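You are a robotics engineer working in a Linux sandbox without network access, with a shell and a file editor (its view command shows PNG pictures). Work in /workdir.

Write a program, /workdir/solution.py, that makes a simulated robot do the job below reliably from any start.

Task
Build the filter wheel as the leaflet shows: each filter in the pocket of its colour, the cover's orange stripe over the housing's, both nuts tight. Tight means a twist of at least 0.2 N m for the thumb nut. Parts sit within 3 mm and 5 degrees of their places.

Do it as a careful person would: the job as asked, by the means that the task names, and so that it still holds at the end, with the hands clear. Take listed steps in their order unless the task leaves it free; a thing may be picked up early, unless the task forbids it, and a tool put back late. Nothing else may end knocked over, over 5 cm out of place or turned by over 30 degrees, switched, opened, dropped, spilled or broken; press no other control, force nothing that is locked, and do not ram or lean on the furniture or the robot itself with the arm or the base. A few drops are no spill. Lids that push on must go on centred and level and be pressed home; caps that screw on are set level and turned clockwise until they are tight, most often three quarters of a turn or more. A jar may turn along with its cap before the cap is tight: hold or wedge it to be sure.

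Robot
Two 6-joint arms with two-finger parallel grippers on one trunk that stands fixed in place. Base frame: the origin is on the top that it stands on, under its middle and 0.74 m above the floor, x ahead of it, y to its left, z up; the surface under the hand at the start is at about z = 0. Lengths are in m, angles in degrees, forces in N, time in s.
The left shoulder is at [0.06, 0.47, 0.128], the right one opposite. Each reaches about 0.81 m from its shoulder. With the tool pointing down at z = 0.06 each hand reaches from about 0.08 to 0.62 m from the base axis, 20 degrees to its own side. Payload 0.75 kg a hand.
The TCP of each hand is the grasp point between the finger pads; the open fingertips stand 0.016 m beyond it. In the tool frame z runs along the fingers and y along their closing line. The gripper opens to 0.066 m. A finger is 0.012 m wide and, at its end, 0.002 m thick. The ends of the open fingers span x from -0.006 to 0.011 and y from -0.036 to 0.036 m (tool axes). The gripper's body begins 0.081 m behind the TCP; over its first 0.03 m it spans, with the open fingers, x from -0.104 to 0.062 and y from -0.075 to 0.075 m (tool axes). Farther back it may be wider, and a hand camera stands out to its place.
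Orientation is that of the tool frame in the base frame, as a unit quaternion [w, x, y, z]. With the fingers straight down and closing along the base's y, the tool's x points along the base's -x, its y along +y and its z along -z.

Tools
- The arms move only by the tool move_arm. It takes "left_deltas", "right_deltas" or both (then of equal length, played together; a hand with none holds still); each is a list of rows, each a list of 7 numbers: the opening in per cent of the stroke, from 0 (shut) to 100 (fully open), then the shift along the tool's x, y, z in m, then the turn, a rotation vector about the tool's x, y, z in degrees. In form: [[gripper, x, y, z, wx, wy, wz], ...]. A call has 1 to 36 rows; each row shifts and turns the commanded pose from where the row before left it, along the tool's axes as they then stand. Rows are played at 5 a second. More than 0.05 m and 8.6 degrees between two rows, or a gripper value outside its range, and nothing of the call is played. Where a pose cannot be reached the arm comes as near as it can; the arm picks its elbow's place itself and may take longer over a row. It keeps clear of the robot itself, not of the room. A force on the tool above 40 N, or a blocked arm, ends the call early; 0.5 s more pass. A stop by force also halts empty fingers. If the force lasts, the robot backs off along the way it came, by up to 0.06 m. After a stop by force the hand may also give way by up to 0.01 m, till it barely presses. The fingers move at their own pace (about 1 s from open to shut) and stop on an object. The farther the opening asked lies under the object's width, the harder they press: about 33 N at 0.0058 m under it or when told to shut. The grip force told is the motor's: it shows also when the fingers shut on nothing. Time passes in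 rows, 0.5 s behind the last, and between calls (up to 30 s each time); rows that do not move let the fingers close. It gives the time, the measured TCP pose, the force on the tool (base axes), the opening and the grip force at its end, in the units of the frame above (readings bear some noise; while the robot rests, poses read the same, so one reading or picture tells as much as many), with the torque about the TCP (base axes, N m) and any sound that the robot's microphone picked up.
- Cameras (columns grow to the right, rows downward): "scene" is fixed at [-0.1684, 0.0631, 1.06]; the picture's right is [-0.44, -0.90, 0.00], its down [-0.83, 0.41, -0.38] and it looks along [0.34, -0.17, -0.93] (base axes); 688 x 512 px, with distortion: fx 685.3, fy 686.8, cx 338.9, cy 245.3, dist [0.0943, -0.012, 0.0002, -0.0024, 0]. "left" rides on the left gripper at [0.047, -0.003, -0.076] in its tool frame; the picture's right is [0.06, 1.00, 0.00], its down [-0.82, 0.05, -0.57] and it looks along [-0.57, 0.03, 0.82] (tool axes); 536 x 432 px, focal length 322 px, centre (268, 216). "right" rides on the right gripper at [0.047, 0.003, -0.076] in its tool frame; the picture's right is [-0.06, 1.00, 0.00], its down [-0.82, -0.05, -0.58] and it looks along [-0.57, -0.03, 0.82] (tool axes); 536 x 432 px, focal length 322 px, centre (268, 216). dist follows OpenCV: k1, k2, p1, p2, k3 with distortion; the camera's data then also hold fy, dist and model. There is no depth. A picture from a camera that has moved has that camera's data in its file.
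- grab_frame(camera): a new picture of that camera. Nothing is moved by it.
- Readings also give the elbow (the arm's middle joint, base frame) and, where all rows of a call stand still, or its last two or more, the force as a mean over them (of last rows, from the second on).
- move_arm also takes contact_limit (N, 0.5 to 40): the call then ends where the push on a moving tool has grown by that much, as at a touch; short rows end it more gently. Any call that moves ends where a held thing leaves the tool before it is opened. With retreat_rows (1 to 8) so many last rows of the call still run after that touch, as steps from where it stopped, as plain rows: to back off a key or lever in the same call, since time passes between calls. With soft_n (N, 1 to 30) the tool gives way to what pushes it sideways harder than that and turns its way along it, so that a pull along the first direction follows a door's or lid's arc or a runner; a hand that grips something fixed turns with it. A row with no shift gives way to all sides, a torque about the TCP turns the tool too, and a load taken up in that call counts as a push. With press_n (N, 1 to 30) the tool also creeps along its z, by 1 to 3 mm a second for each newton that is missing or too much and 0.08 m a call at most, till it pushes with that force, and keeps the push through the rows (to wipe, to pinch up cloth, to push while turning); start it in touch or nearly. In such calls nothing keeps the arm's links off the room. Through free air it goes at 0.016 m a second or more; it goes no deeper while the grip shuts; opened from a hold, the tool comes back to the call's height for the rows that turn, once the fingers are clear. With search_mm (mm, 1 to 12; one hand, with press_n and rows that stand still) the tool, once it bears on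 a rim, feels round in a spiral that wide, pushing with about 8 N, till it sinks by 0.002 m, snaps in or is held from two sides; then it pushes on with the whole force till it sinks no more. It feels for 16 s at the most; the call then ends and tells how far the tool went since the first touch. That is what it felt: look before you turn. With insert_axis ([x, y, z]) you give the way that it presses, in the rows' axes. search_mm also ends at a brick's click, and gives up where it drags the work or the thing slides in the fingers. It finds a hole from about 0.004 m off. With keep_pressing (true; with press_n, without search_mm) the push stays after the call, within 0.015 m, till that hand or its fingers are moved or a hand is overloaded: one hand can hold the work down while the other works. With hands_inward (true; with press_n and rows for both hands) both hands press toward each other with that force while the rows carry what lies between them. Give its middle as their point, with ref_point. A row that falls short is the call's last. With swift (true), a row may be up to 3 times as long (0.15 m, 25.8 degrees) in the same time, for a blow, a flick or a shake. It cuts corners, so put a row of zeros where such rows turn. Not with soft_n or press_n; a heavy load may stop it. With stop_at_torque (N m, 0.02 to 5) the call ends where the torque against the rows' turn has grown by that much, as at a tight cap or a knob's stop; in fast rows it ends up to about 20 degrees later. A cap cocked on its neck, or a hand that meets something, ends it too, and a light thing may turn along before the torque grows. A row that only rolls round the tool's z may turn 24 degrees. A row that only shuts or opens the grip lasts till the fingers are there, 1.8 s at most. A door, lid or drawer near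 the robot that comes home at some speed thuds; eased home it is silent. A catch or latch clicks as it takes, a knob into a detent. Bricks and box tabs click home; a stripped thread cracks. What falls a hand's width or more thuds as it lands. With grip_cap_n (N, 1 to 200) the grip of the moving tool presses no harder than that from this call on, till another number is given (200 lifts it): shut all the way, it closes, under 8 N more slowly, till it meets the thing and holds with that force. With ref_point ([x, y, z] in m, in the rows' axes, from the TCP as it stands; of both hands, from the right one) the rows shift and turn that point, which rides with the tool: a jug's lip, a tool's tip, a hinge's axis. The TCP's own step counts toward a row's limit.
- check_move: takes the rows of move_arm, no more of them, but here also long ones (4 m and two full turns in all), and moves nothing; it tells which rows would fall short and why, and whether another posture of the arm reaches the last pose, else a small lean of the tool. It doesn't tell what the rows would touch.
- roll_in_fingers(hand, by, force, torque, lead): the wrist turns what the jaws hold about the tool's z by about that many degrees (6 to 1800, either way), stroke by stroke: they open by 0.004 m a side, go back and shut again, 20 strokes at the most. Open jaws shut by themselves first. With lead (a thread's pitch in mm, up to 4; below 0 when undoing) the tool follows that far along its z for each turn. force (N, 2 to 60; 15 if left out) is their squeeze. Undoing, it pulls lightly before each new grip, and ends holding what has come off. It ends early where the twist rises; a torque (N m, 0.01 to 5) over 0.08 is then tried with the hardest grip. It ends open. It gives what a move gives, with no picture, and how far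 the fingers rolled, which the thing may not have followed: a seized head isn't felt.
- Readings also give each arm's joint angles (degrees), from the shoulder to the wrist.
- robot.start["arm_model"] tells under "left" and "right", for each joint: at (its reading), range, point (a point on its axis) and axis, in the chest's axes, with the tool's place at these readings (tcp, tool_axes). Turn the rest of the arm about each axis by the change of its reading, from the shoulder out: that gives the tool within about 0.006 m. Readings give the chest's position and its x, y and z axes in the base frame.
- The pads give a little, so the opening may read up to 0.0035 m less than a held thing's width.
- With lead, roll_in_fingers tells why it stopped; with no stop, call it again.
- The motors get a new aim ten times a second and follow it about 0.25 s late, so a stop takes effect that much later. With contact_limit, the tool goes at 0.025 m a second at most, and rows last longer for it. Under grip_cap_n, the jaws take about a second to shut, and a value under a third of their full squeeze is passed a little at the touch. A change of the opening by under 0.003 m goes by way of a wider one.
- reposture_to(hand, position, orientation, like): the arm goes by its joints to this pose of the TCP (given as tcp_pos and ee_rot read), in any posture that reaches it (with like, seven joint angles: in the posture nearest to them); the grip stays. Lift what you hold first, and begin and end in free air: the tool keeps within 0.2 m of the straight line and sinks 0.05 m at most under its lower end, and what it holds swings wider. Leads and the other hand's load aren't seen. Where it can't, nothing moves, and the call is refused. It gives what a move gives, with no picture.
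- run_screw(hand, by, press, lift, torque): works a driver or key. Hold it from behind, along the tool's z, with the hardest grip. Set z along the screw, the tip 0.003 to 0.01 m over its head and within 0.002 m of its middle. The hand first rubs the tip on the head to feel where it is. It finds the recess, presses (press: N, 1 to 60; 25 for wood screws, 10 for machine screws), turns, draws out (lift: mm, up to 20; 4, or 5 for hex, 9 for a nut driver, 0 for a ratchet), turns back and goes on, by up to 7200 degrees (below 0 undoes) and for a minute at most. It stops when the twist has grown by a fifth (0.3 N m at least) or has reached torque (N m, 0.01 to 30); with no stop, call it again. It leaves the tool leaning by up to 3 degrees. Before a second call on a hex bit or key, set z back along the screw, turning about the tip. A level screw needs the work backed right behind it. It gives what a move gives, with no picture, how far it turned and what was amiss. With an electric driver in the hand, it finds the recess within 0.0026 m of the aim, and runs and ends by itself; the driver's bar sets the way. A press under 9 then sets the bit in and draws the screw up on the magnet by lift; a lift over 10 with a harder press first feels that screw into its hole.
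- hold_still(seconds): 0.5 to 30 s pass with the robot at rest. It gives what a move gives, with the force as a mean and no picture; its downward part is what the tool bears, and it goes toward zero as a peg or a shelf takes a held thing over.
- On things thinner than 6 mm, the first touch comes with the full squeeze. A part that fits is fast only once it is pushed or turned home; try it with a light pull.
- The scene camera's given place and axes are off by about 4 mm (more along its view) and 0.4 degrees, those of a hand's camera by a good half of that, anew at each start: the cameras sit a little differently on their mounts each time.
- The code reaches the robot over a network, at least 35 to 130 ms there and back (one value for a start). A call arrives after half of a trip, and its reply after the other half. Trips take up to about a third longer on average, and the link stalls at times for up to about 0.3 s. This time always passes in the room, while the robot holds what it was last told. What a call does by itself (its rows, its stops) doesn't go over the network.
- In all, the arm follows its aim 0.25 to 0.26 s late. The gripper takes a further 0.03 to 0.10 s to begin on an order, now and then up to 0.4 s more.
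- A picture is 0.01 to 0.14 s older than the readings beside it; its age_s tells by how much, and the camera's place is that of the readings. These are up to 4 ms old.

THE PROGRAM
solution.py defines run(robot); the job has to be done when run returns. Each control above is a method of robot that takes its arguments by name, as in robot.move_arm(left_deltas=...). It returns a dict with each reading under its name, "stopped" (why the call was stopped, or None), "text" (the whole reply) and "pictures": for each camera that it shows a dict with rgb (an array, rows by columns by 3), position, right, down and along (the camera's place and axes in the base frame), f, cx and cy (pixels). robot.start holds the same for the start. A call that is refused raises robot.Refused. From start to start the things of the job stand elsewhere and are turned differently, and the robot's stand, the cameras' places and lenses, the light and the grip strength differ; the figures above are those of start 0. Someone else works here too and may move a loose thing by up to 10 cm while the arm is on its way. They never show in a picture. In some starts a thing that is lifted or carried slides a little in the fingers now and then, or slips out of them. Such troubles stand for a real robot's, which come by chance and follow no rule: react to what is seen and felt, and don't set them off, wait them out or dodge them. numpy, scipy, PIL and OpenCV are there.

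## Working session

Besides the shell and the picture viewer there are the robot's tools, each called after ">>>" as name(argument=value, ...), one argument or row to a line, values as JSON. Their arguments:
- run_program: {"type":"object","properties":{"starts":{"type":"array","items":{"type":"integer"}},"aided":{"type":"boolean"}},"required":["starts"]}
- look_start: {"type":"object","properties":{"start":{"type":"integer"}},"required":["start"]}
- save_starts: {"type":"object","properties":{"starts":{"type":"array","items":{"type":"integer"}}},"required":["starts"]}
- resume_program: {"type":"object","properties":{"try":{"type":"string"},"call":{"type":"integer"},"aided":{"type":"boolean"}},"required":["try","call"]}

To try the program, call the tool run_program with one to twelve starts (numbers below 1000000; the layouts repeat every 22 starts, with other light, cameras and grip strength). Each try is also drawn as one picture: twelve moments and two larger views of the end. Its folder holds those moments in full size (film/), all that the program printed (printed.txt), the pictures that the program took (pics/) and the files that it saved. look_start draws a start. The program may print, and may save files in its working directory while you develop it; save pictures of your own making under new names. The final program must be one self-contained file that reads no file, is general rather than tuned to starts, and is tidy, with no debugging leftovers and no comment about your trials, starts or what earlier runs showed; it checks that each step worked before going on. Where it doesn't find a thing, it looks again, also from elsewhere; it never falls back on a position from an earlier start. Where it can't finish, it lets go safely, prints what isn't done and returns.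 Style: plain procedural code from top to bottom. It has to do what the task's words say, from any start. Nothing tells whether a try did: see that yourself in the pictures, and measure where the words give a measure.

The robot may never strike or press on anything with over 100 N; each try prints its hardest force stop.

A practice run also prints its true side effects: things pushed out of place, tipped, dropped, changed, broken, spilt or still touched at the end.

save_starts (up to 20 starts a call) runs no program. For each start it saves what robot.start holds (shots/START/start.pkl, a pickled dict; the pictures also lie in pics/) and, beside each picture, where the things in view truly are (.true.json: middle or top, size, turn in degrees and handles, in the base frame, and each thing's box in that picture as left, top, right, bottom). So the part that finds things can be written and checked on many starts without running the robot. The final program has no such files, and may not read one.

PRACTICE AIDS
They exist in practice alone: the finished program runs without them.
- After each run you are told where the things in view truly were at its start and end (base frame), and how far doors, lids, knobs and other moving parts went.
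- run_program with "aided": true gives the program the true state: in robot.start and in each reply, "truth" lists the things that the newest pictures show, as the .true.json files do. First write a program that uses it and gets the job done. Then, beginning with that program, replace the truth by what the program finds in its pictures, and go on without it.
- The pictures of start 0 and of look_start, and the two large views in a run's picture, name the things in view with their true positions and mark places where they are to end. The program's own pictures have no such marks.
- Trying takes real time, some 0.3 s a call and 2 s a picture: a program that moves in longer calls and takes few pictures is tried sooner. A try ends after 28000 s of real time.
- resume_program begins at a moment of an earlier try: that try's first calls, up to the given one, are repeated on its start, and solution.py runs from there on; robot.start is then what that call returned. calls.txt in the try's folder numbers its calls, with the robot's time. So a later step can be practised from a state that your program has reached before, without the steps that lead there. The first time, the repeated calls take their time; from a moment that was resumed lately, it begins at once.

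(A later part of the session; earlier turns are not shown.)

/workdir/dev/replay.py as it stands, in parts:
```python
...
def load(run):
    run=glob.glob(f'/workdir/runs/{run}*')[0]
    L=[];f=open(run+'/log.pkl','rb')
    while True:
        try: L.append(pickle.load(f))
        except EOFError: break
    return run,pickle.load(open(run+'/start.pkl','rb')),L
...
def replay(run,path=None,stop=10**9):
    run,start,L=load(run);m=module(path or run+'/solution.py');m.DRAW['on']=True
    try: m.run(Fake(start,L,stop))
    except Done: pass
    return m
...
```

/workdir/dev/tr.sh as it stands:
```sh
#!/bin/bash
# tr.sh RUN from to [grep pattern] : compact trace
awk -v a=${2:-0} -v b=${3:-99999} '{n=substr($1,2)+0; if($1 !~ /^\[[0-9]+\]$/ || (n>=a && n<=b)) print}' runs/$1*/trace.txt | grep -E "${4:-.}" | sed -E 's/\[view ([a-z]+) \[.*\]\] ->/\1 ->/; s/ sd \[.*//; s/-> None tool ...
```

```bash
cd /workdir; head -c 5000 runs/019_start1101/trace.txt; echo; dev/tr.sh 018_start1102 200 460 'install|tighten|roll|regrip|False|cover|nut' | cut -c1-200 | head -120
```

```text
[3] 13 {'stopped': None, 'text': "right hand would fall short: row 11, 12, 13 (row 11: the arm would meet the robot's body; short by 0.006 m and 0.0 degrees; no clear posture reaches the last pose from here)", 'right hand would fall short': "row 11, 12, 13 (row 11: the arm would meet the robot's body; short by 0.006 m and 0.0 degrees; no clear posture reaches the last pose from here)", 'truth': [{'name': 'filter disc', 'centre': [0.32, 0.191, 0.012], 'size': [0.121, 0.121, 0.023], 'yaw': -100.0, 'tilt': 0, 'foot_top_z': [0.0, 0.023]}, {'name': 'red filter', 'centre': [0.127, -0.357, 0.009], 'size': [0.028, 0.028, 0.017], 'yaw': -92.0, 'tilt': 0, 'foot_top_z': [0.0, 0.017]}, {'name': 'yellow filter', 'centre':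 [0.32, -0.442, 0.009], 'size': [0.028, 0.028, 0.017], 'yaw': -1.0, 'tilt': 0, 'foot_top_z': [0.0, 0.017]}, {'name': 'green filter', 'centre': [0.246, 0.323, 0.009], 'size': [0.028, 0.028, 0.017], 'yaw': -158.0, 'tilt': 0, 'foot_top_z': [0.0, 0.017]}, {'name': 'blue filter', 'centre': [0.162, -0.207, 0.009], 'size': [0.028, 0.028, 0.017], 'yaw': -87.0, 'tilt': 0, 'foot_top_z': [0.0, 0.017]}, {'name': 'purple filter', 'centre': [0.036, 0.191, 0.009], 'size': [0.028, 0.028, 0.017], 'yaw': 64.0, 'tilt': 0, 'foot_top_z': [0.0, 0.017]}, {'name': 'clear cover', 'centre': [0.326, -0.265, 0.011], 'size': [0.154, 0.154, 0.021], 'yaw': 6.0, 'tilt': 0, 'foot_top_z': [0.0, 0.021]}, {'name': 'thumb nut', 'centre': [0.168, 0.005, 0.008], 'size': [0.026, 0.026, 0.015], 'yaw': 16.0, 'tilt': 0, 'foot_top_z': [0.0, 0.015]}, {'name': 'thumb nut', 'centre': [0.186, 0.053, 0.008], 'size': [0.026, 0.026, 0.015], 'yaw': -4.0, 'tilt': 0, 'foot_top_z': [0.0, 0.015]}]}
[6] 7 {'stopped': None, 'text': "right hand would fall short: row 6, 7 (row 6: the arm would meet the robot's body; short by 0.017 m and 0.0 degrees; no clear posture reaches the last pose from here)", 'right hand would fall short': "row 6, 7 (row 6: the arm would meet the robot's body; short by 0.017 m and 0.0 degrees; no clear posture reaches the last pose from here)", 'truth': [{'name': 'filter disc', 'centre': [0.32, 0.191, 0.012], 'size': [0.121, 0.121, 0.023], 'yaw': -100.0, 'tilt': 0, 'foot_top_z': [0.0, 0.023]}, {'name': 'red filter', 'centre': [0.127, -0.357, 0.009], 'size': [0.028, 0.028, 0.017], 'yaw': -92.0, 'tilt': 0, 'foot_top_z': [0.0, 0.017]}, {'name': 'yellow filter', 'centre': [0.32, -0.442, 0.009], 'size': [0.028, 0.028, 0.017], 'yaw': -1.0, 'tilt': 0, 'foot_top_z': [0.0, 0.017]}, {'name': 'green filter', 'centre':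 [0.246, 0.323, 0.009], 'size': [0.028, 0.028, 0.017], 'yaw': -158.0, 'tilt': 0, 'foot_top_z': [0.0, 0.017]}, {'name': 'blue filter', 'centre': [0.162, -0.207, 0.009], 'size': [0.028, 0.028, 0.017], 'yaw': -87.0, 'tilt': 0, 'foot_top_z': [0.0, 0.017]}, {'name': 'purple filter', 'centre': [0.036, 0.191, 0.009], 'size': [0.028, 0.028, 0.017], 'yaw': 64.0, 'tilt': 0, 'foot_top_z': [0.0, 0.017]}, {'name': 'clear cover', 'centre': [0.326, -0.265, 0.011], 'size': [0.154, 0.154, 0.021], 'yaw': 6.0, 'tilt': 0, 'foot_top_z': [0.0, 0.021]}, {'name': 'thumb nut', 'centre': [0.168, 0.005, 0.008], 'size': [0.026, 0.026, 0.015], 'yaw': 16.0, 'tilt': 0, 'foot_top_z': [0.0, 0.015]}, {'name': 'thumb nut', 'centre': [0.186, 0.053, 0.008], 'size': [0.026, 0.026, 0.015], 'yaw': -4.0, 'tilt': 0, 'foot_top_z': [0.0, 0.015]}]}
[13] base 110 0 ooooooooooo
[24] base 110 8 ooooooooooo
[35] base 110 -8 ooooooooooo
[41] 7 {'stopped': None, 'text': "right hand would fall short: row 6, 7 (row 6: the arm would meet the robot's body; short by 0.015 m and 0.0 degrees; no clear posture reaches the last pose from here; it does with the tool turned by [-26.0, 15.0, 0.0] degrees about the base axes)", 'right hand would fall short': "row 6, 7 (row 6: the arm would meet the robot's body; short by 0.015 m and 0.0 degrees; no clear posture reaches the last pose from here; it does with the tool turned by [-26.0, 15.0, 0.0] degrees about the base axes)", 'truth': [{'name': 'filter disc', 'centre': [0.32, 0.191, 0.012], 'size': [0.121, 0.121, 0.023], 'yaw': -100.0, 'tilt': 0, 'foot_top_z': [0.0, 0.023]}, {'name': 'red filter', 'centre': [0.127, -0.357, 0.009], 'size': [0.028, 0.028, 0.017], 'yaw': -92.0, 'tilt': 0, 'foot_top_z': [0.0, 0.017]}, {'name': 'yellow filter', 'centre': [0.32, -0.442, 0.009], 'size': [0.028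, 0.028, 0.017], 'yaw': -1.0, 'tilt': 0, 'foot_top_z': [0.0, 0.017]}, {'name': 'green filter', 'centre': [0.246, 0.323, 0.009], 'size': [0.028, 0.028, 0.017], 'yaw': -158.0, 'tilt': 0, 'foot_top_z': [0.0, 0.017]}, {'name': 'blue filter', 'centre': [0.162, -0.207, 0.009], 'size': [0.028, 0.028, 0.017], 'yaw': -87.0, 'tilt': 0, 'foot_top_z': [0.0, 0.017]}, {'name': 'purple filter', 'centre': [0.036, 0.191, 0.009], 'size': [0.028, 0.028, 0.017], 'yaw': 64.0, 'tilt': 0, 'foot_top_z': [0.0, 0.017]}, {'name': 'clear cover', 'centre': [0.326, -0.265, 0.011], 'size': [0.154, 0.154, 0.021], 'yaw': 6.0, 'tilt': 0, 'foot_top_z': [0.0, 0.021]}, {'name': 'thumb nut', 'centre': [0.
[201] best_fit cover -> fit<283.6 -199.4 0.5 y-73.9 t0.4> n=123 s=0.83 
[205] pick_up [cover <282.2 -194.8 0.0 y-74.4 t0.0> grip(right cost=9.9 yaw=50 lean=0 seat=<278.3 22.2 32.0 y0.4 t0.0>)] -> True 
[212] best_fit cover -> fit<277.7 22.5 61.7 y0.2 t0.3> n=89 s=0.79 
[217] settle right False calls 5 goal [319.49 23.91 86.6 ] miss [ 0.98 -0.13 -0.81] [ 0.33 -0.09 -0.34]
[219] best_fit cover -> fit<279.8 24.3 31.3 y-2.6 t1.6> n=91 s=0.74 
[219] set_down [right <278.3 22.2 32.0 y0.4 t0.0> False] -> True 
[222] sits_well [right cover <278.3 22.2 32.0 y0.4 t0.0>] -> <279.1 21.8 31.7 y0.1 t0.5> 
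[222] install [cover <278.3 22.2 32.0 y0.4 t0.0>] -> right 
[222] ## install [nut <338.8 -37.3 43.4 y135.4 t0.0>] t=452.6
[222] choose_grip [nut <145.6 137.9 0.0 y-0.0 t0.0> <338.8 -37.3 43.4 y135.4 t0.0>] -> None 
[222] choose_grip [nut <339.2 204.2 0.0 y-0.0 t0.0> <338.8 -37.3 43.4 y135.4 t0.0>] -> None 
[222] handover_spot [nut <145.6 137.9 0.0 y-0.0 t0.0>] -> <110.0 0.0 0.0 y-0.0 t0.0> 
[222] choose_grip [nut <145.6 137.9 0.0 y-0.0 t0.0> <110.0 0.0 0.0 y-0.0 t0.0>] -> grip(left cost=0.3 yaw=280 lean=0 seat=<110.0 0.0 0.0 y-0.0 t0.0>) 
[225] best_fit nut -> fit<142.6 130.6 -0.7 y0.2 t8.1> n=96 s=0.87 
[227] best_fit nut -> fit<142.9 132.7 -0.4 y-80.1 t1.4> n=106 s=0.95 
[231] pick_up [nut <145.6 137.9 0.0 y-0.0 t0.0> grip(left cost=0.3 yaw=280 lean=0 seat=<110.0 0.0 0.0 y-0.0 t0.0>)] -> True 
[235] best_fit nut -> fit<109.8 -0.6 16.3 y0.4 t1.2> n=74 s=0.96 
[240] best_fit nut -> fit<109.6 0.1 0.1 y0.1 t0.3> n=73 s=0.95 
[242] choose_grip [nut <339.2 204.2 0.0 y-0.0 t0.0> <338.8 -37.3 43.4 y135.4 t0.0>] -> None 
[242] choose_grip [nut <110.0 0.0 0.0 y-0.0 t0.0> <338.8 -37.3 43.4 y135.4 t0.0>] -> grip(right cost=0.2 yaw=80 lean=0 seat=<338.8 -37.3 43.4 y135.4 t0.0>) 
[245] best_fit nut -> fit<110.2 3.6 -2.8 y-0.0 t8.6> n=95 s=0.90 
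[251] best_fit nut -> fit<109.9 1.5 -0.4 y79.9 t1.7> n=106 s=0.94 
[255] pick_up [nut <110.0 0.0 0.0 y-0.0 t0.0> grip(right cost=0.2 yaw=80 lean=0 seat=<338.8 -37.3 43.4 y135.4 t0.0>)] -> True 
[259] best_fit nut -> fit<338.7 -38.5 60.3 y135.3 t1.8> n=72 s=0.94 
[263] shift_up [right -19.32 3] -> False tool<338.4 -36.8 72.6 y134.9 t0.3> op=24.3 F=[-7.8, -12.0, -2.9] Tz=0.0 held=[ 0.73 -0.03 20.06] part<338.9 -37.3 52.5 y135.1 t0.3>
[264] best_fit nut -> fit<339.0 -37.9 53.4 y135.1 t3.6> n=76 s=0.99 
[268] best_fit nut -> fit<339.6 -38.2 61.1 y135.7 t0.1> n=67 s=0.87 
[271] best_fit nut -> fit<339.5 -38.4 43.4 y135.3 t0.5> n=75 s=0.97 
[271] set_down [right <338.8 -37.3 43.4 y135.4 t0.0> False] -> True 
[274] sits_well [right nut <338.8 -37.3 43.4 y135.4 t0.0>] -> <339.5 -37.7 42.9 y135.4 t0.6> 
[274] install [nut <338.8 -37.3 43.4 y135.4 t0.0>] -> right 
[274] ## tighten [right <338.8 -37.3 43.4 y135.4 t0.0>] t=549.5
[279] regrip [right <338.8 -37.3 43.4 y-0.0 t0.0>] -> True tool<338.1 -38.7 63.3 y-148.2 t0.4> op=24.5 F=[1.8, 2.0, 5.6] Tz=-0.02
[280] roll [right 280 10] -> True tool<339.7 -38.9 62.5 y-68.1 t0.6> op=24.5 F=[-6.1, -11.3, -1.4] Tz=0.0
[286] regrip [right <338.8 -37.3 42.6 y-0.0 t0.0>] -> True tool<338.7 -38.2 65.0 y-148.0 t0.3> op=24.4 F=[2.6, 3.8, 7.0] Tz=0.0
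[287] roll [right 280 10] -> True tool<339.3 -38.3 63.9 y-67.4 t0.2> op=24.4 F=[0.8, 1.7, 4.5] Tz=0.01
[295] settle right False calls 5 goal [338.76 -37.32 81.65] miss [-0.27 -0.89 -2.5 ] [0.12 0.14 0.04]
[297] regrip [right <338.8 -37.3 41.8 y-0.0 t0.0>] -> True tool<338.4 -38.4 60.6 y-148.0 t0.5> op=24.5 F=[-4.3, -7.5, 1.6] Tz=0.03
[298] roll [right 280 10] -> True tool<339.5 -38.5 60.1 y-67.5 t0.5> op=24.5 F=[-0.9, -1.6, 6.4] Tz=0.07
[304] regrip [right <338.8 -37.3 41.1 y-0.0 t0.0>] -> True tool<339.6 -37.4 62.9 y-148.1 t0.4> op=24.9 F=[2.3, 1.6, 6.4] Tz=-0.02
[305] roll [right 280 10] -> True tool<338.9 -37.4 61.5 y-67.4 t0.6> op=24.9 F=[2.0, 3.2, 5.7] Tz=-0.02
[312] regrip [right <338.8 -37.3 40.3 y-0.0 t0.0>] -> True tool<338.4 -38.5 61.2 y-148.2 t0.4> op=24.7 F=[-3.7, -5.8, 3.5] Tz=0.02
[313] roll [right 280 10] -> True tool<339.3 -38.7 60.4 y-67.5 t0.4> op=24.7 F=[-1.7, -3.3, 1.4] Tz=0.03
[319] regrip [right <338.8 -37.3 39.5 y-0.0 t0.0>] -> True tool<339.2 -37.9 62.0 y-147.9 t0.4> op=24.3 F=[1.6, 1.8, 6.0] Tz=0.01
[320] roll [right 280 10] -> True tool<339.0 -37.9 61.0 y-67.5 t0.3> op=24.3 F=[-0.2, -2.8, 1.7] Tz=0.02
[328] regrip [right <338.8 -37.3 38.7 y-0.0 t0.0>] -> True tool<339.2 -37.8 60.3 y-148.2 t0.1> op=24.5 F=[-2.9, -4.6, 4.3] Tz=-0.01
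[329] roll [right 280 10] -> True tool<339.1 -38.0 59.3 y-67.4 t0.2> op=24.5 F=[1.5, 3.3, 6.0] Tz=-0.01
[336] regrip [right <338.8 -37.3 38.0 y-0.0 t0.0>] -> True tool<339.4 -37.5 60.4 y-147.7 t0.2> op=24.1 F=[1.6, 1.0, 6.5] Tz=-0.05
[337] roll [right 280 10] -> False tool<338.8 -37.4 59.8 y-17.8 t0.2> op=24.1 F=[-2.9, -3.8, -1.2] Tz=-0.19
[338] roll [right 3 1.50] -> True tool<338.6 -37.5 59.5 y-17.8 t0.2> op=24.1 F=[5.3, 7.8, 4.6] Tz=0.21
[339] roll [right 3 1.50] -> True tool<338.8 -37.6 59.5 y-20.0 t0.3> op=24.1 F=[-4.6, -7.7, -5.2] Tz=0.32
[340] roll [right 3 1.50] -> True tool<338.7 -37.6 59.5 y-22.9 t0.3> op=24.1 F=[3.1, 3.8, 0.9] Tz=0.33
[341] roll [right 3 1.50] -> True tool<338.9 -37.7 59.5 y-26.0 t0.3> op=24.0 F=[1.0, 1.1, -0.6] Tz=0.35
[343] tighten [right <338.8 -37.3 43.4 y135.4 t0.0>] -> True 
[343] ## install [nut <217.9 81.8 43.4 y-44.6 t0.0>] t=703.0
[343] choose_grip [nut <339.2 204.2 0.0 y-0.0 t0.0> <217.9 81.8 43.4 y-44.6 t0.0>] -> grip(left cost=0.0 yaw=320 lean=0 seat=<217.9 81.8 43.4 y-44.6 t0.0>) 
[346] best_fit nut -> fit<336.6 200.0 -2.2 y-0.2 t9.5> n=91 s=0.86 
[349] best_fit nut -> fit<334.8 202.0 -0.8 y-39.7 t1.6> n=105 s=0.93 
[355] pick_up [nut <339.2 204.2 0.0 y-0.0 t0.0> grip(left cost=0.0 yaw=320 lean=0 seat=<217.9 81.8 43.4 y-44.6 t0.0>)] -> True 
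[358] best_fit nut -> fit<217.1 83.0 59.2 y-44.6 t2.0> n=75 s=0.99 
[363] best_fit nut -> fit<217.5 81.8 42.9 y-44.4 t0.2> n=75 s=0.99 
[363] set_down [left <217.9 81.8 43.4 y-44.6 t0.0> False] -> True 
[366] sits_well [left nut <217.9 81.8 43.4 y-44.6 t0.0>] -> <217.7 82.2 42.4 y-44.6 t0.8> 
[366] install [nut <217.9 81.8 43.4 y-44.6 t0.0>] -> left 
[366] ## tighten [left <217.9 81.8 43.4 y-44.6 t0.0>] t=741.9
[370] regrip [left <217.9 81.8 43.4 y-0.0 t0.0>] -> True tool<217.7 82.4 65.7 y87.2 t0.1> op=24.3 F=[1.2, -3.1, 6.9] Tz=0.05
[371] roll [left 280 10] -> True tool<216.8 82.1 64.6 y167.4 t0.3> op=24.3 F=[-1.5, 3.5, 6.6] Tz=0.09
[377] regrip [left <217.9 81.8 42.6 y-0.0 t0.0>] -> True tool<217.5 82.1 63.8 y87.2 t0.2> op=24.7 F=[0.1, -0.7, 4.7] Tz=-0.03
[378] roll [left 280 10] -> True tool<217.4 82.1 62.9 y167.8 t0.1> op=24.7 F=[-0.6, 3.5, 3.7] Tz=-0.02
[384] regrip [left <217.9 81.8 41.8 y-0.0 t0.0>] -> True tool<217.6 82.6 61.0 y87.4 t0.3> op=24.9 F=[-1.3, 3.5, 2.8] Tz=0.0
[385] roll [left 280 10] -> True tool<216.8 82.0 60.3 y167.7 t0.5> op=24.9 F=[-1.5, 3.6, 2.6] Tz=0.11
[393] settle left False calls 5 goal [217.89 81.81 80.87] miss [0.2 2.07 1.99] [-0.09 -0.22 -0.12]
[395] regrip [left <217.9 81.8 41.1 y-0.0 t0.0>] -> True tool<217.6 81.7 62.1 y87.5 t0.2> op=24.9 F=[-0.2, 2.3, 4.0] Tz=0.0
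[396] roll [left 280 10] -> True tool<217.3 82.0 61.4 y167.8 t0.3> op=24.9 F=[3.9, -8.7, 8.2] Tz=0.05
[404] regrip [left <217.9 81.8 40.3 y-0.0 t0.0>] -> True tool<217.4 83.5 59.1 y87.6 t0.1> op=24.5 F=[-0.4, 1.9, 3.5] Tz=0.06
[405] roll [left 280 10] -> True tool<216.1 82.1 58.5 y167.7 t0.2> op=24.5 F=[1.1, -2.7, 4.3] Tz=0.06
[414] regrip [left <217.9 81.8 39.5 y-0.0 t0.0>] -> True tool<217.5 80.9 59.0 y87.5 t0.3> op=24.4 F=[1.8, -3.4, 7.6] Tz=0.05
[415] roll [left 280 10] -> True tool<218.3 81.7 58.4 y168.1 t0.4> op=24.4 F=[1.3, 0.1, 1.3] Tz=0.06
[423] regrip [left <217.9 81.8 38.7 y-0.0 t0.0>] -> True tool<217.4 81.8 59.2 y87.3 t0.2> op=24.5 F=[-0.1, 2.2, 3.5] Tz=0.01
[424] roll [left 280 10] -> True tool<217.4 81.9 58.3 y167.8 t0.3> op=24.5 F=[1.7, -0.4, 5.5] Tz=0.06
[432] settle left False calls 5 goal [217.89 81.81 77.76] miss [ 1.88 0.27 -1. ] [ 0.01 0.04 -0.07]
[434] regrip [left <217.9 81.8 38.0 y-0.0 t0.0>] -> True tool<217.4 80.8 57.3 y87.2 t0.4> op=24.8 F=[-0.9, 3.5, 3.2] Tz=-0.02
[435] roll [left 280 10] -> False tool<218.6 82.7 56.5 y-141.9 t0.6> op=24.5 F=[1.0, -0.3, 0.0] Tz=-0.22
[436] roll [left 3 1.50] -> True tool<218.8 82.7 56.5 y-141.8 t0.6> op=24.5 F=[-1.0, 1.4, -1.6] Tz=0.21
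[437] roll [left 3 1.50] -> True tool<218.7 82.7 56.5 y-144.2 t0.6> op=24.5 F=[-1.2, 2.7, -1.1] Tz=0.3
[438] roll [left 3 1.50] -> True tool<218.8 82.8 56.2 y-147.0 t0.6> op=24.5 F=[-0.8, 1.0, -0.6] Tz=0.36
[440] tighten [left <217.9 81.8 43.4 y-44.6 t0.0>] -> True 
```

View /workdir/runs/018_start1102/film.png

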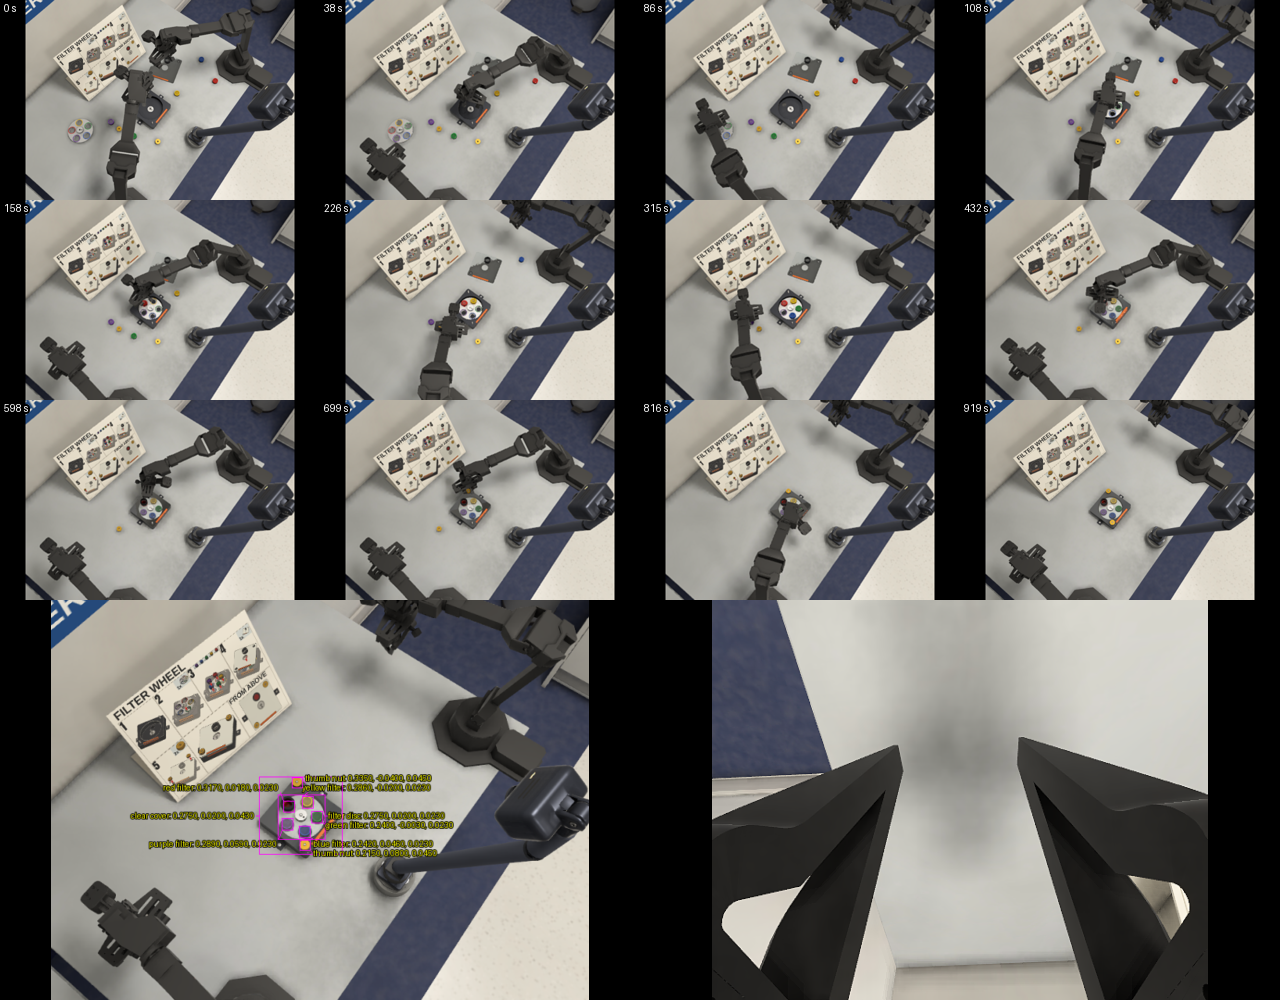

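```bash
cd /workdir; W=330 dev/tr.sh 018_start1101 50 90 | head -50; python - <<'E'
import sys; sys.path.insert(0,'dev')
import replay,re,collections
run,start,L=replay.load('019')
c=collections.Counter(re.sub(r'[0-9.]+','N',r['text']) for n,k,r in L if n=='check_move')
for k,v in c.most_common(): print(v,k[:260])
E
```

```text
[50] > right hand out of reach, row 3 (row 3: the arm would meet the robot's body; short by 0.007 m and 1.0 degrees)
[51] > right hand out of reach, row 3 (row 3: the arm would meet the robot's body; short by 0.004 m and 1.0 degrees)
[52] > right hand out of reach, row 3 (row 3: the arm would meet the robot's body; short by 0.005 m and 1.0 degrees)
[53] > right hand out of reach, row 3 (row 3: the arm would meet the robot's body; short by 0.006 m and 1.0 degrees)
[53] settle right False calls 5 goal [ 123.32 -363.1 47.43] miss [ 6.79 8.91 -15.44] [-2.12 2.41 -1.08]
[54] best_fit red -> fit<122.8 -363.7 -3.1 y-101.1 t14.0> n=88 s=0.67 
[55] > right hand out of reach, row 3 (row 3: the arm would meet the robot's body; short by 0.007 m and 1.0 degrees)
[56] > right hand out of reach, row 3 (row 3: the arm would meet the robot's body; short by 0.007 m and 1.0 degrees)
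[57] > right hand out of reach, row 3 (row 3: the arm would meet the robot's body; short by 0.006 m and 1.0 degrees)
[58] > right hand out of reach, row 3 (row 3: the arm would meet the robot's body; short by 0.009 m and 2.0 degrees)
[59] > right hand out of reach, row 3 (row 3: the arm would meet the robot's body; short by 0.007 m and 1.0 degrees)
[59] settle right False calls 5 goal [ 123.29 -364.47 45.99] miss [ 6.18 10.75 -16.62] [-2.37 2.31 -0.78]
[60] > right hand out of reach, row 1 (row 1: the arm would meet the robot's body; short by 0.003 m and 0.0 degrees)
[60] shift_up [right -41.62] -> False tool<134.9 -360.4 62.3 y-99.3 t3.2> op=42.2 F=[0.0, -1.9, 0.9] Tz=-0.04
[61] shift_up [right 60 10] -> True tool<134.5 -362.7 118.9 y-99.9 t2.7> op=42.2 F=[0.3, 1.2, -6.0] Tz=-0.05
[61] pick_up [red <121.4 -356.6 0.0 y-0.0 t0.0> grip(right cost=5.1 yaw=260 lean=0 seat=<316.6 -30.0 14.0 y1.6 t0.1>)] -> False 
[61] choose_grip [red <122.8 -363.7 -3.1 y-101.1 t14.0> <316.6 -30.0 14.0 y1.6 t0.1>] -> grip(right cost=34.5 yaw=60 lean=0 seat=<316.6 -30.0 14.0 y1.6 t0.1>) 
[64] best_fit red -> fit<125.1 -359.2 1.5 y-100.6 t0.3> n=128 s=0.88 
[66] settle right True calls 2 goal [ 126.36 -357.09 50.77] miss [-0.58 0.08 -0.43] [-0. 0.03 -0.14]
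[67] best_fit red -> fit<125.1 -359.3 1.0 y60.0 t0.3> n=136 s=0.93 
[68] settle right True calls 1 goal [ 126.33 -357.11 50.29] miss [-0.28 -0.18 0.16] [-0.11 0.24 -0.12]
[69] > right hand out of reach, row 2 (row 2: the arm would meet the robot's body; short by 0.003 m and 0.0 degrees)
[69] shift_up [right -24.84] -> False tool<126.5 -357.2 49.1 y60.1 t0.3> op=41.9 F=[1.7, -0.5, 6.1] Tz=0.07
[70] shift_up [right 60 10] -> True tool<124.7 -360.8 104.0 y59.1 t0.9> op=41.9 F=[0.7, 0.2, -5.7] Tz=-0.03
[70] pick_up [red <122.8 -363.7 -3.1 y-101.1 t14.0> grip(right cost=34.5 yaw=60 lean=0 seat=<316.6 -30.0 14.0 y1.6 t0.1>)] -> False 
[70] choose_grip [red <125.1 -359.3 1.0 y60.0 t0.3> <316.6 -30.0 14.0 y1.6 t0.1>] -> grip(right cost=17.6 yaw=220 lean=0 seat=<316.6 -30.0 14.0 y1.6 t0.1>) 
[72] > right hand out of reach, row 4 (row 4: the arm would meet the robot's body; short by 0.007 m and 0.0 degrees)
[72] pick_up [red <125.1 -359.3 1.0 y60.0 t0.3> grip(right cost=17.6 yaw=220 lean=0 seat=<316.6 -30.0 14.0 y1.6 t0.1>)] -> False 
[72] choose_grip [red <125.1 -359.3 1.0 y60.0 t0.3> <316.6 -30.0 14.0 y1.6 t0.1>] -> grip(right cost=33.7 yaw=60 lean=0 seat=<316.6 -30.0 14.0 y1.6 t0.1>) 
[75] best_fit red -> fit<127.1 -355.9 -1.3 y60.1 t11.1> n=119 s=0.92 
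[76] settle right True calls 1 goal [ 127.55 -355. 47.82] miss [-0.8 -1.22 -1.45] [-0.04 -0.41 0.01]
[77] best_fit red -> fit<125.3 -359.2 1.1 y60.2 t0.7> n=133 s=0.92 
[78] settle right True calls 1 goal [ 126.45 -357.12 50.35] miss [0.18 0.16 0.05] [-0.12 -0.16 -0.17]
[79] > right hand out of reach, row 2 (row 2: the arm would meet the robot's body; short by 0.004 m and 0.0 degrees)
[79] shift_up [right -24.95] -> False tool<125.6 -356.4 49.1 y60.2 t0.1> op=41.9 F=[1.0, 0.5, 5.1] Tz=0.04
[80] shift_up [right 60 10] -> True tool<124.7 -359.9 104.4 y59.4 t0.7> op=41.9 F=[0.6, 0.4, -5.0] Tz=-0.01
[80] pick_up [red <125.1 -359.3 1.0 y60.0 t0.3> grip(right cost=33.7 yaw=60 lean=0 seat=<316.6 -30.0 14.0 y1.6 t0.1>)] -> False 
[80] choose_grip [red <125.3 -359.2 1.1 y60.2 t0.7> <316.6 -30.0 14.0 y1.6 t0.1>] -> grip(right cost=37.2 yaw=220 lean=0 seat=<316.6 -30.0 14.0 y1.6 t0.1>) 
[82] > right hand out of reach, row 2 (row 2: the arm would meet the robot's body; short by 0.007 m and 0.0 degrees)
[82] pick_up [red <125.3 -359.2 1.1 y60.2 t0.7> grip(right cost=37.2 yaw=220 lean=0 seat=<316.6 -30.0 14.0 y1.6 t0.1>)] -> False 
[82] choose_grip [red <125.3 -359.2 1.1 y60.2 t0.7> <316.6 -30.0 14.0 y1.6 t0.1>] -> grip(right cost=44.7 yaw=290 lean=0 seat=<316.6 -30.0 14.0 y1.6 t0.1>) 
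[84] > right hand out of reach, row 32 (row 32: the arm would meet the robot's body; short by 0.004 m and 0.0 degrees)
[84] pick_up [red <125.3 -359.2 1.1 y60.2 t0.7> grip(right cost=44.7 yaw=290 lean=0 seat=<316.6 -30.0 14.0 y1.6 t0.1>)] -> False 
[84] choose_grip [red <125.3 -359.2 1.1 y60.2 t0.7> <316.6 -30.0 14.0 y1.6 t0.1>] -> grip(right cost=52.7 yaw=150 lean=0 seat=<316.6 -30.0 14.0 y1.6 t0.1>) 
[86] > right hand out of reach, row 18 (row 18: the arm would meet the robot's body; short by 0.012 m and 0.0 degrees)
[86] pick_up [red <125.3 -359.2 1.1 y60.2 t0.7> grip(right cost=52.7 yaw=150 lean=0 seat=<316.6 -30.0 14.0 y1.6 t0.1>)] -> False 
[86] choose_grip [red <125.3 -359.2 1.1 y60.2 t0.7> <316.6 -30.0 14.0 y1.6 t0.1>] -> grip(right cost=53.4 yaw=60 lean=0 seat=<316.6 -30.0 14.0 y1.6 t0.1>) 
[88] best_fit red -> fit<125.2 -359.2 1.5 y0.1 t1.1> n=129 s=0.88 
[90] settle right True calls 2 goal [ 126.26 -357.07 50.75] miss [0.57 0.25 0.45] [-0.22 0.04 0.19]
128 every row is in reach
77 right hand would fall short: row N, N (row N: the arm would meet the robot's body; short by N m and N degrees; no clear posture reaches the last pose from here)
30 right hand would fall short: row N (row N: the arm would meet the robot's body; short by N m and N degrees; no clear posture reaches the last pose from here; it does with the tool turned by [-N, N, N] degrees about the base axes)
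23 right hand would fall short: row N, N, N (row N: the arm would meet the robot's body; short by N m and N degrees; no clear posture reaches the last pose from here)
10 right hand would fall short: row N (row N: the arm would meet the robot's body; short by N m and N degrees; no clear posture reaches the last pose from here; it does with the tool turned by [-N, N, -N] degrees about the base axes)
9 left hand would fall short: row N (row N: the arm would meet the robot's body; short by N m and N degrees; no clear posture reaches the last pose from here)
6 right hand would fall short: row N (row N: the arm would meet the robot's body; short by N m and N degrees; no clear posture reaches the last pose from here; it does with the tool turned by [-N, -N, N] degrees about the base axes)
5 right hand would fall short: row N (row N: the arm would meet the robot's body; short by N m and N degrees; no clear posture reaches the last pose from here)
4 right hand would fall short: row N (row N: the arm would meet the robot's body; short by N m and N degrees; no clear posture reaches the last pose from here; it does with the tool turned by [-N, -N, -N] degrees about the base axes)
3 right hand would fall short: row N, N (row N: the arm would meet the robot's body; short by N m and N degrees; no clear posture reaches the last pose from here; it does with the tool turned by [-N, N, -N] degrees about the base axes)
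2 left hand would fall short: row N (row N: the arm would meet the robot's body; short by N m and N degrees; no clear posture reaches the last pose from here; it does with the tool turned by [-N, -N, N] degrees about the base axes)
2 left hand would fall short: row N (row N: the arm would meet the robot's body; short by N m and N degrees; no clear posture reaches the last pose from here; it does with the tool turned by [N, N, N] degrees about the base axes)
1 right hand would fall short: row N, N (row N: the arm would meet the robot's body; short by N m and N degrees; no clear posture reaches the last pose from here; it does with the tool turned by [-N, N, N] degrees about the base axes)
1 right hand would fall short: row N (row N: the arm would meet the robot's body; short by N m and N degrees; no clear posture reaches the last pose from here; it does with the tool turned by [N, N, -N] degrees about the base axes)
1 left hand would fall short: row N, N, N (row N: the arm would meet the robot's body; short by N m and N degrees; no clear posture reaches the last pose from here; it does with the tool turned by [N, -N, N] degrees about the base axes)
1 left hand would fall short: row N, N, N (row N: the arm would meet the robot's body; short by N m and N degrees; no clear posture reaches the last pose from here; it does with the tool turned by [N, N, N] degrees about the base axes)
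1 left hand would fall short: row N (row N: the arm would meet the robot's body; short by N m and N degrees; no clear posture reaches the last pose from here; it does with the tool turned by [-N, N, N] degrees about the base axes)
1 left hand would fall short: row N, N, N (row N: the arm would meet the robot's body; short by N m and N degrees; no clear posture reaches the last pose from here; it does with the tool turned by [-N, N, N] degrees about the base axes)
1 right hand would fall short: row N, N, N (row N: the arm would meet the robot's body; short by N m and N degrees; no clear posture reaches the last pose from here; it does with the tool turned by [-N, N, N] degrees about the base axes)
1 right hand would fall short: row N, N (row N: the arm would meet the robot's body; short by N m and N degrees; no clear posture reaches the last pose from here; it does with the tool turned by [N, N, N] degrees about the base axes)
1 left hand would fall short: row N, N (row N: the arm would meet the robot's body; short by N m and N degrees; no clear posture reaches the last pose from here; it does with the tool turned by [-N, N, N] degrees about the base axes)
```

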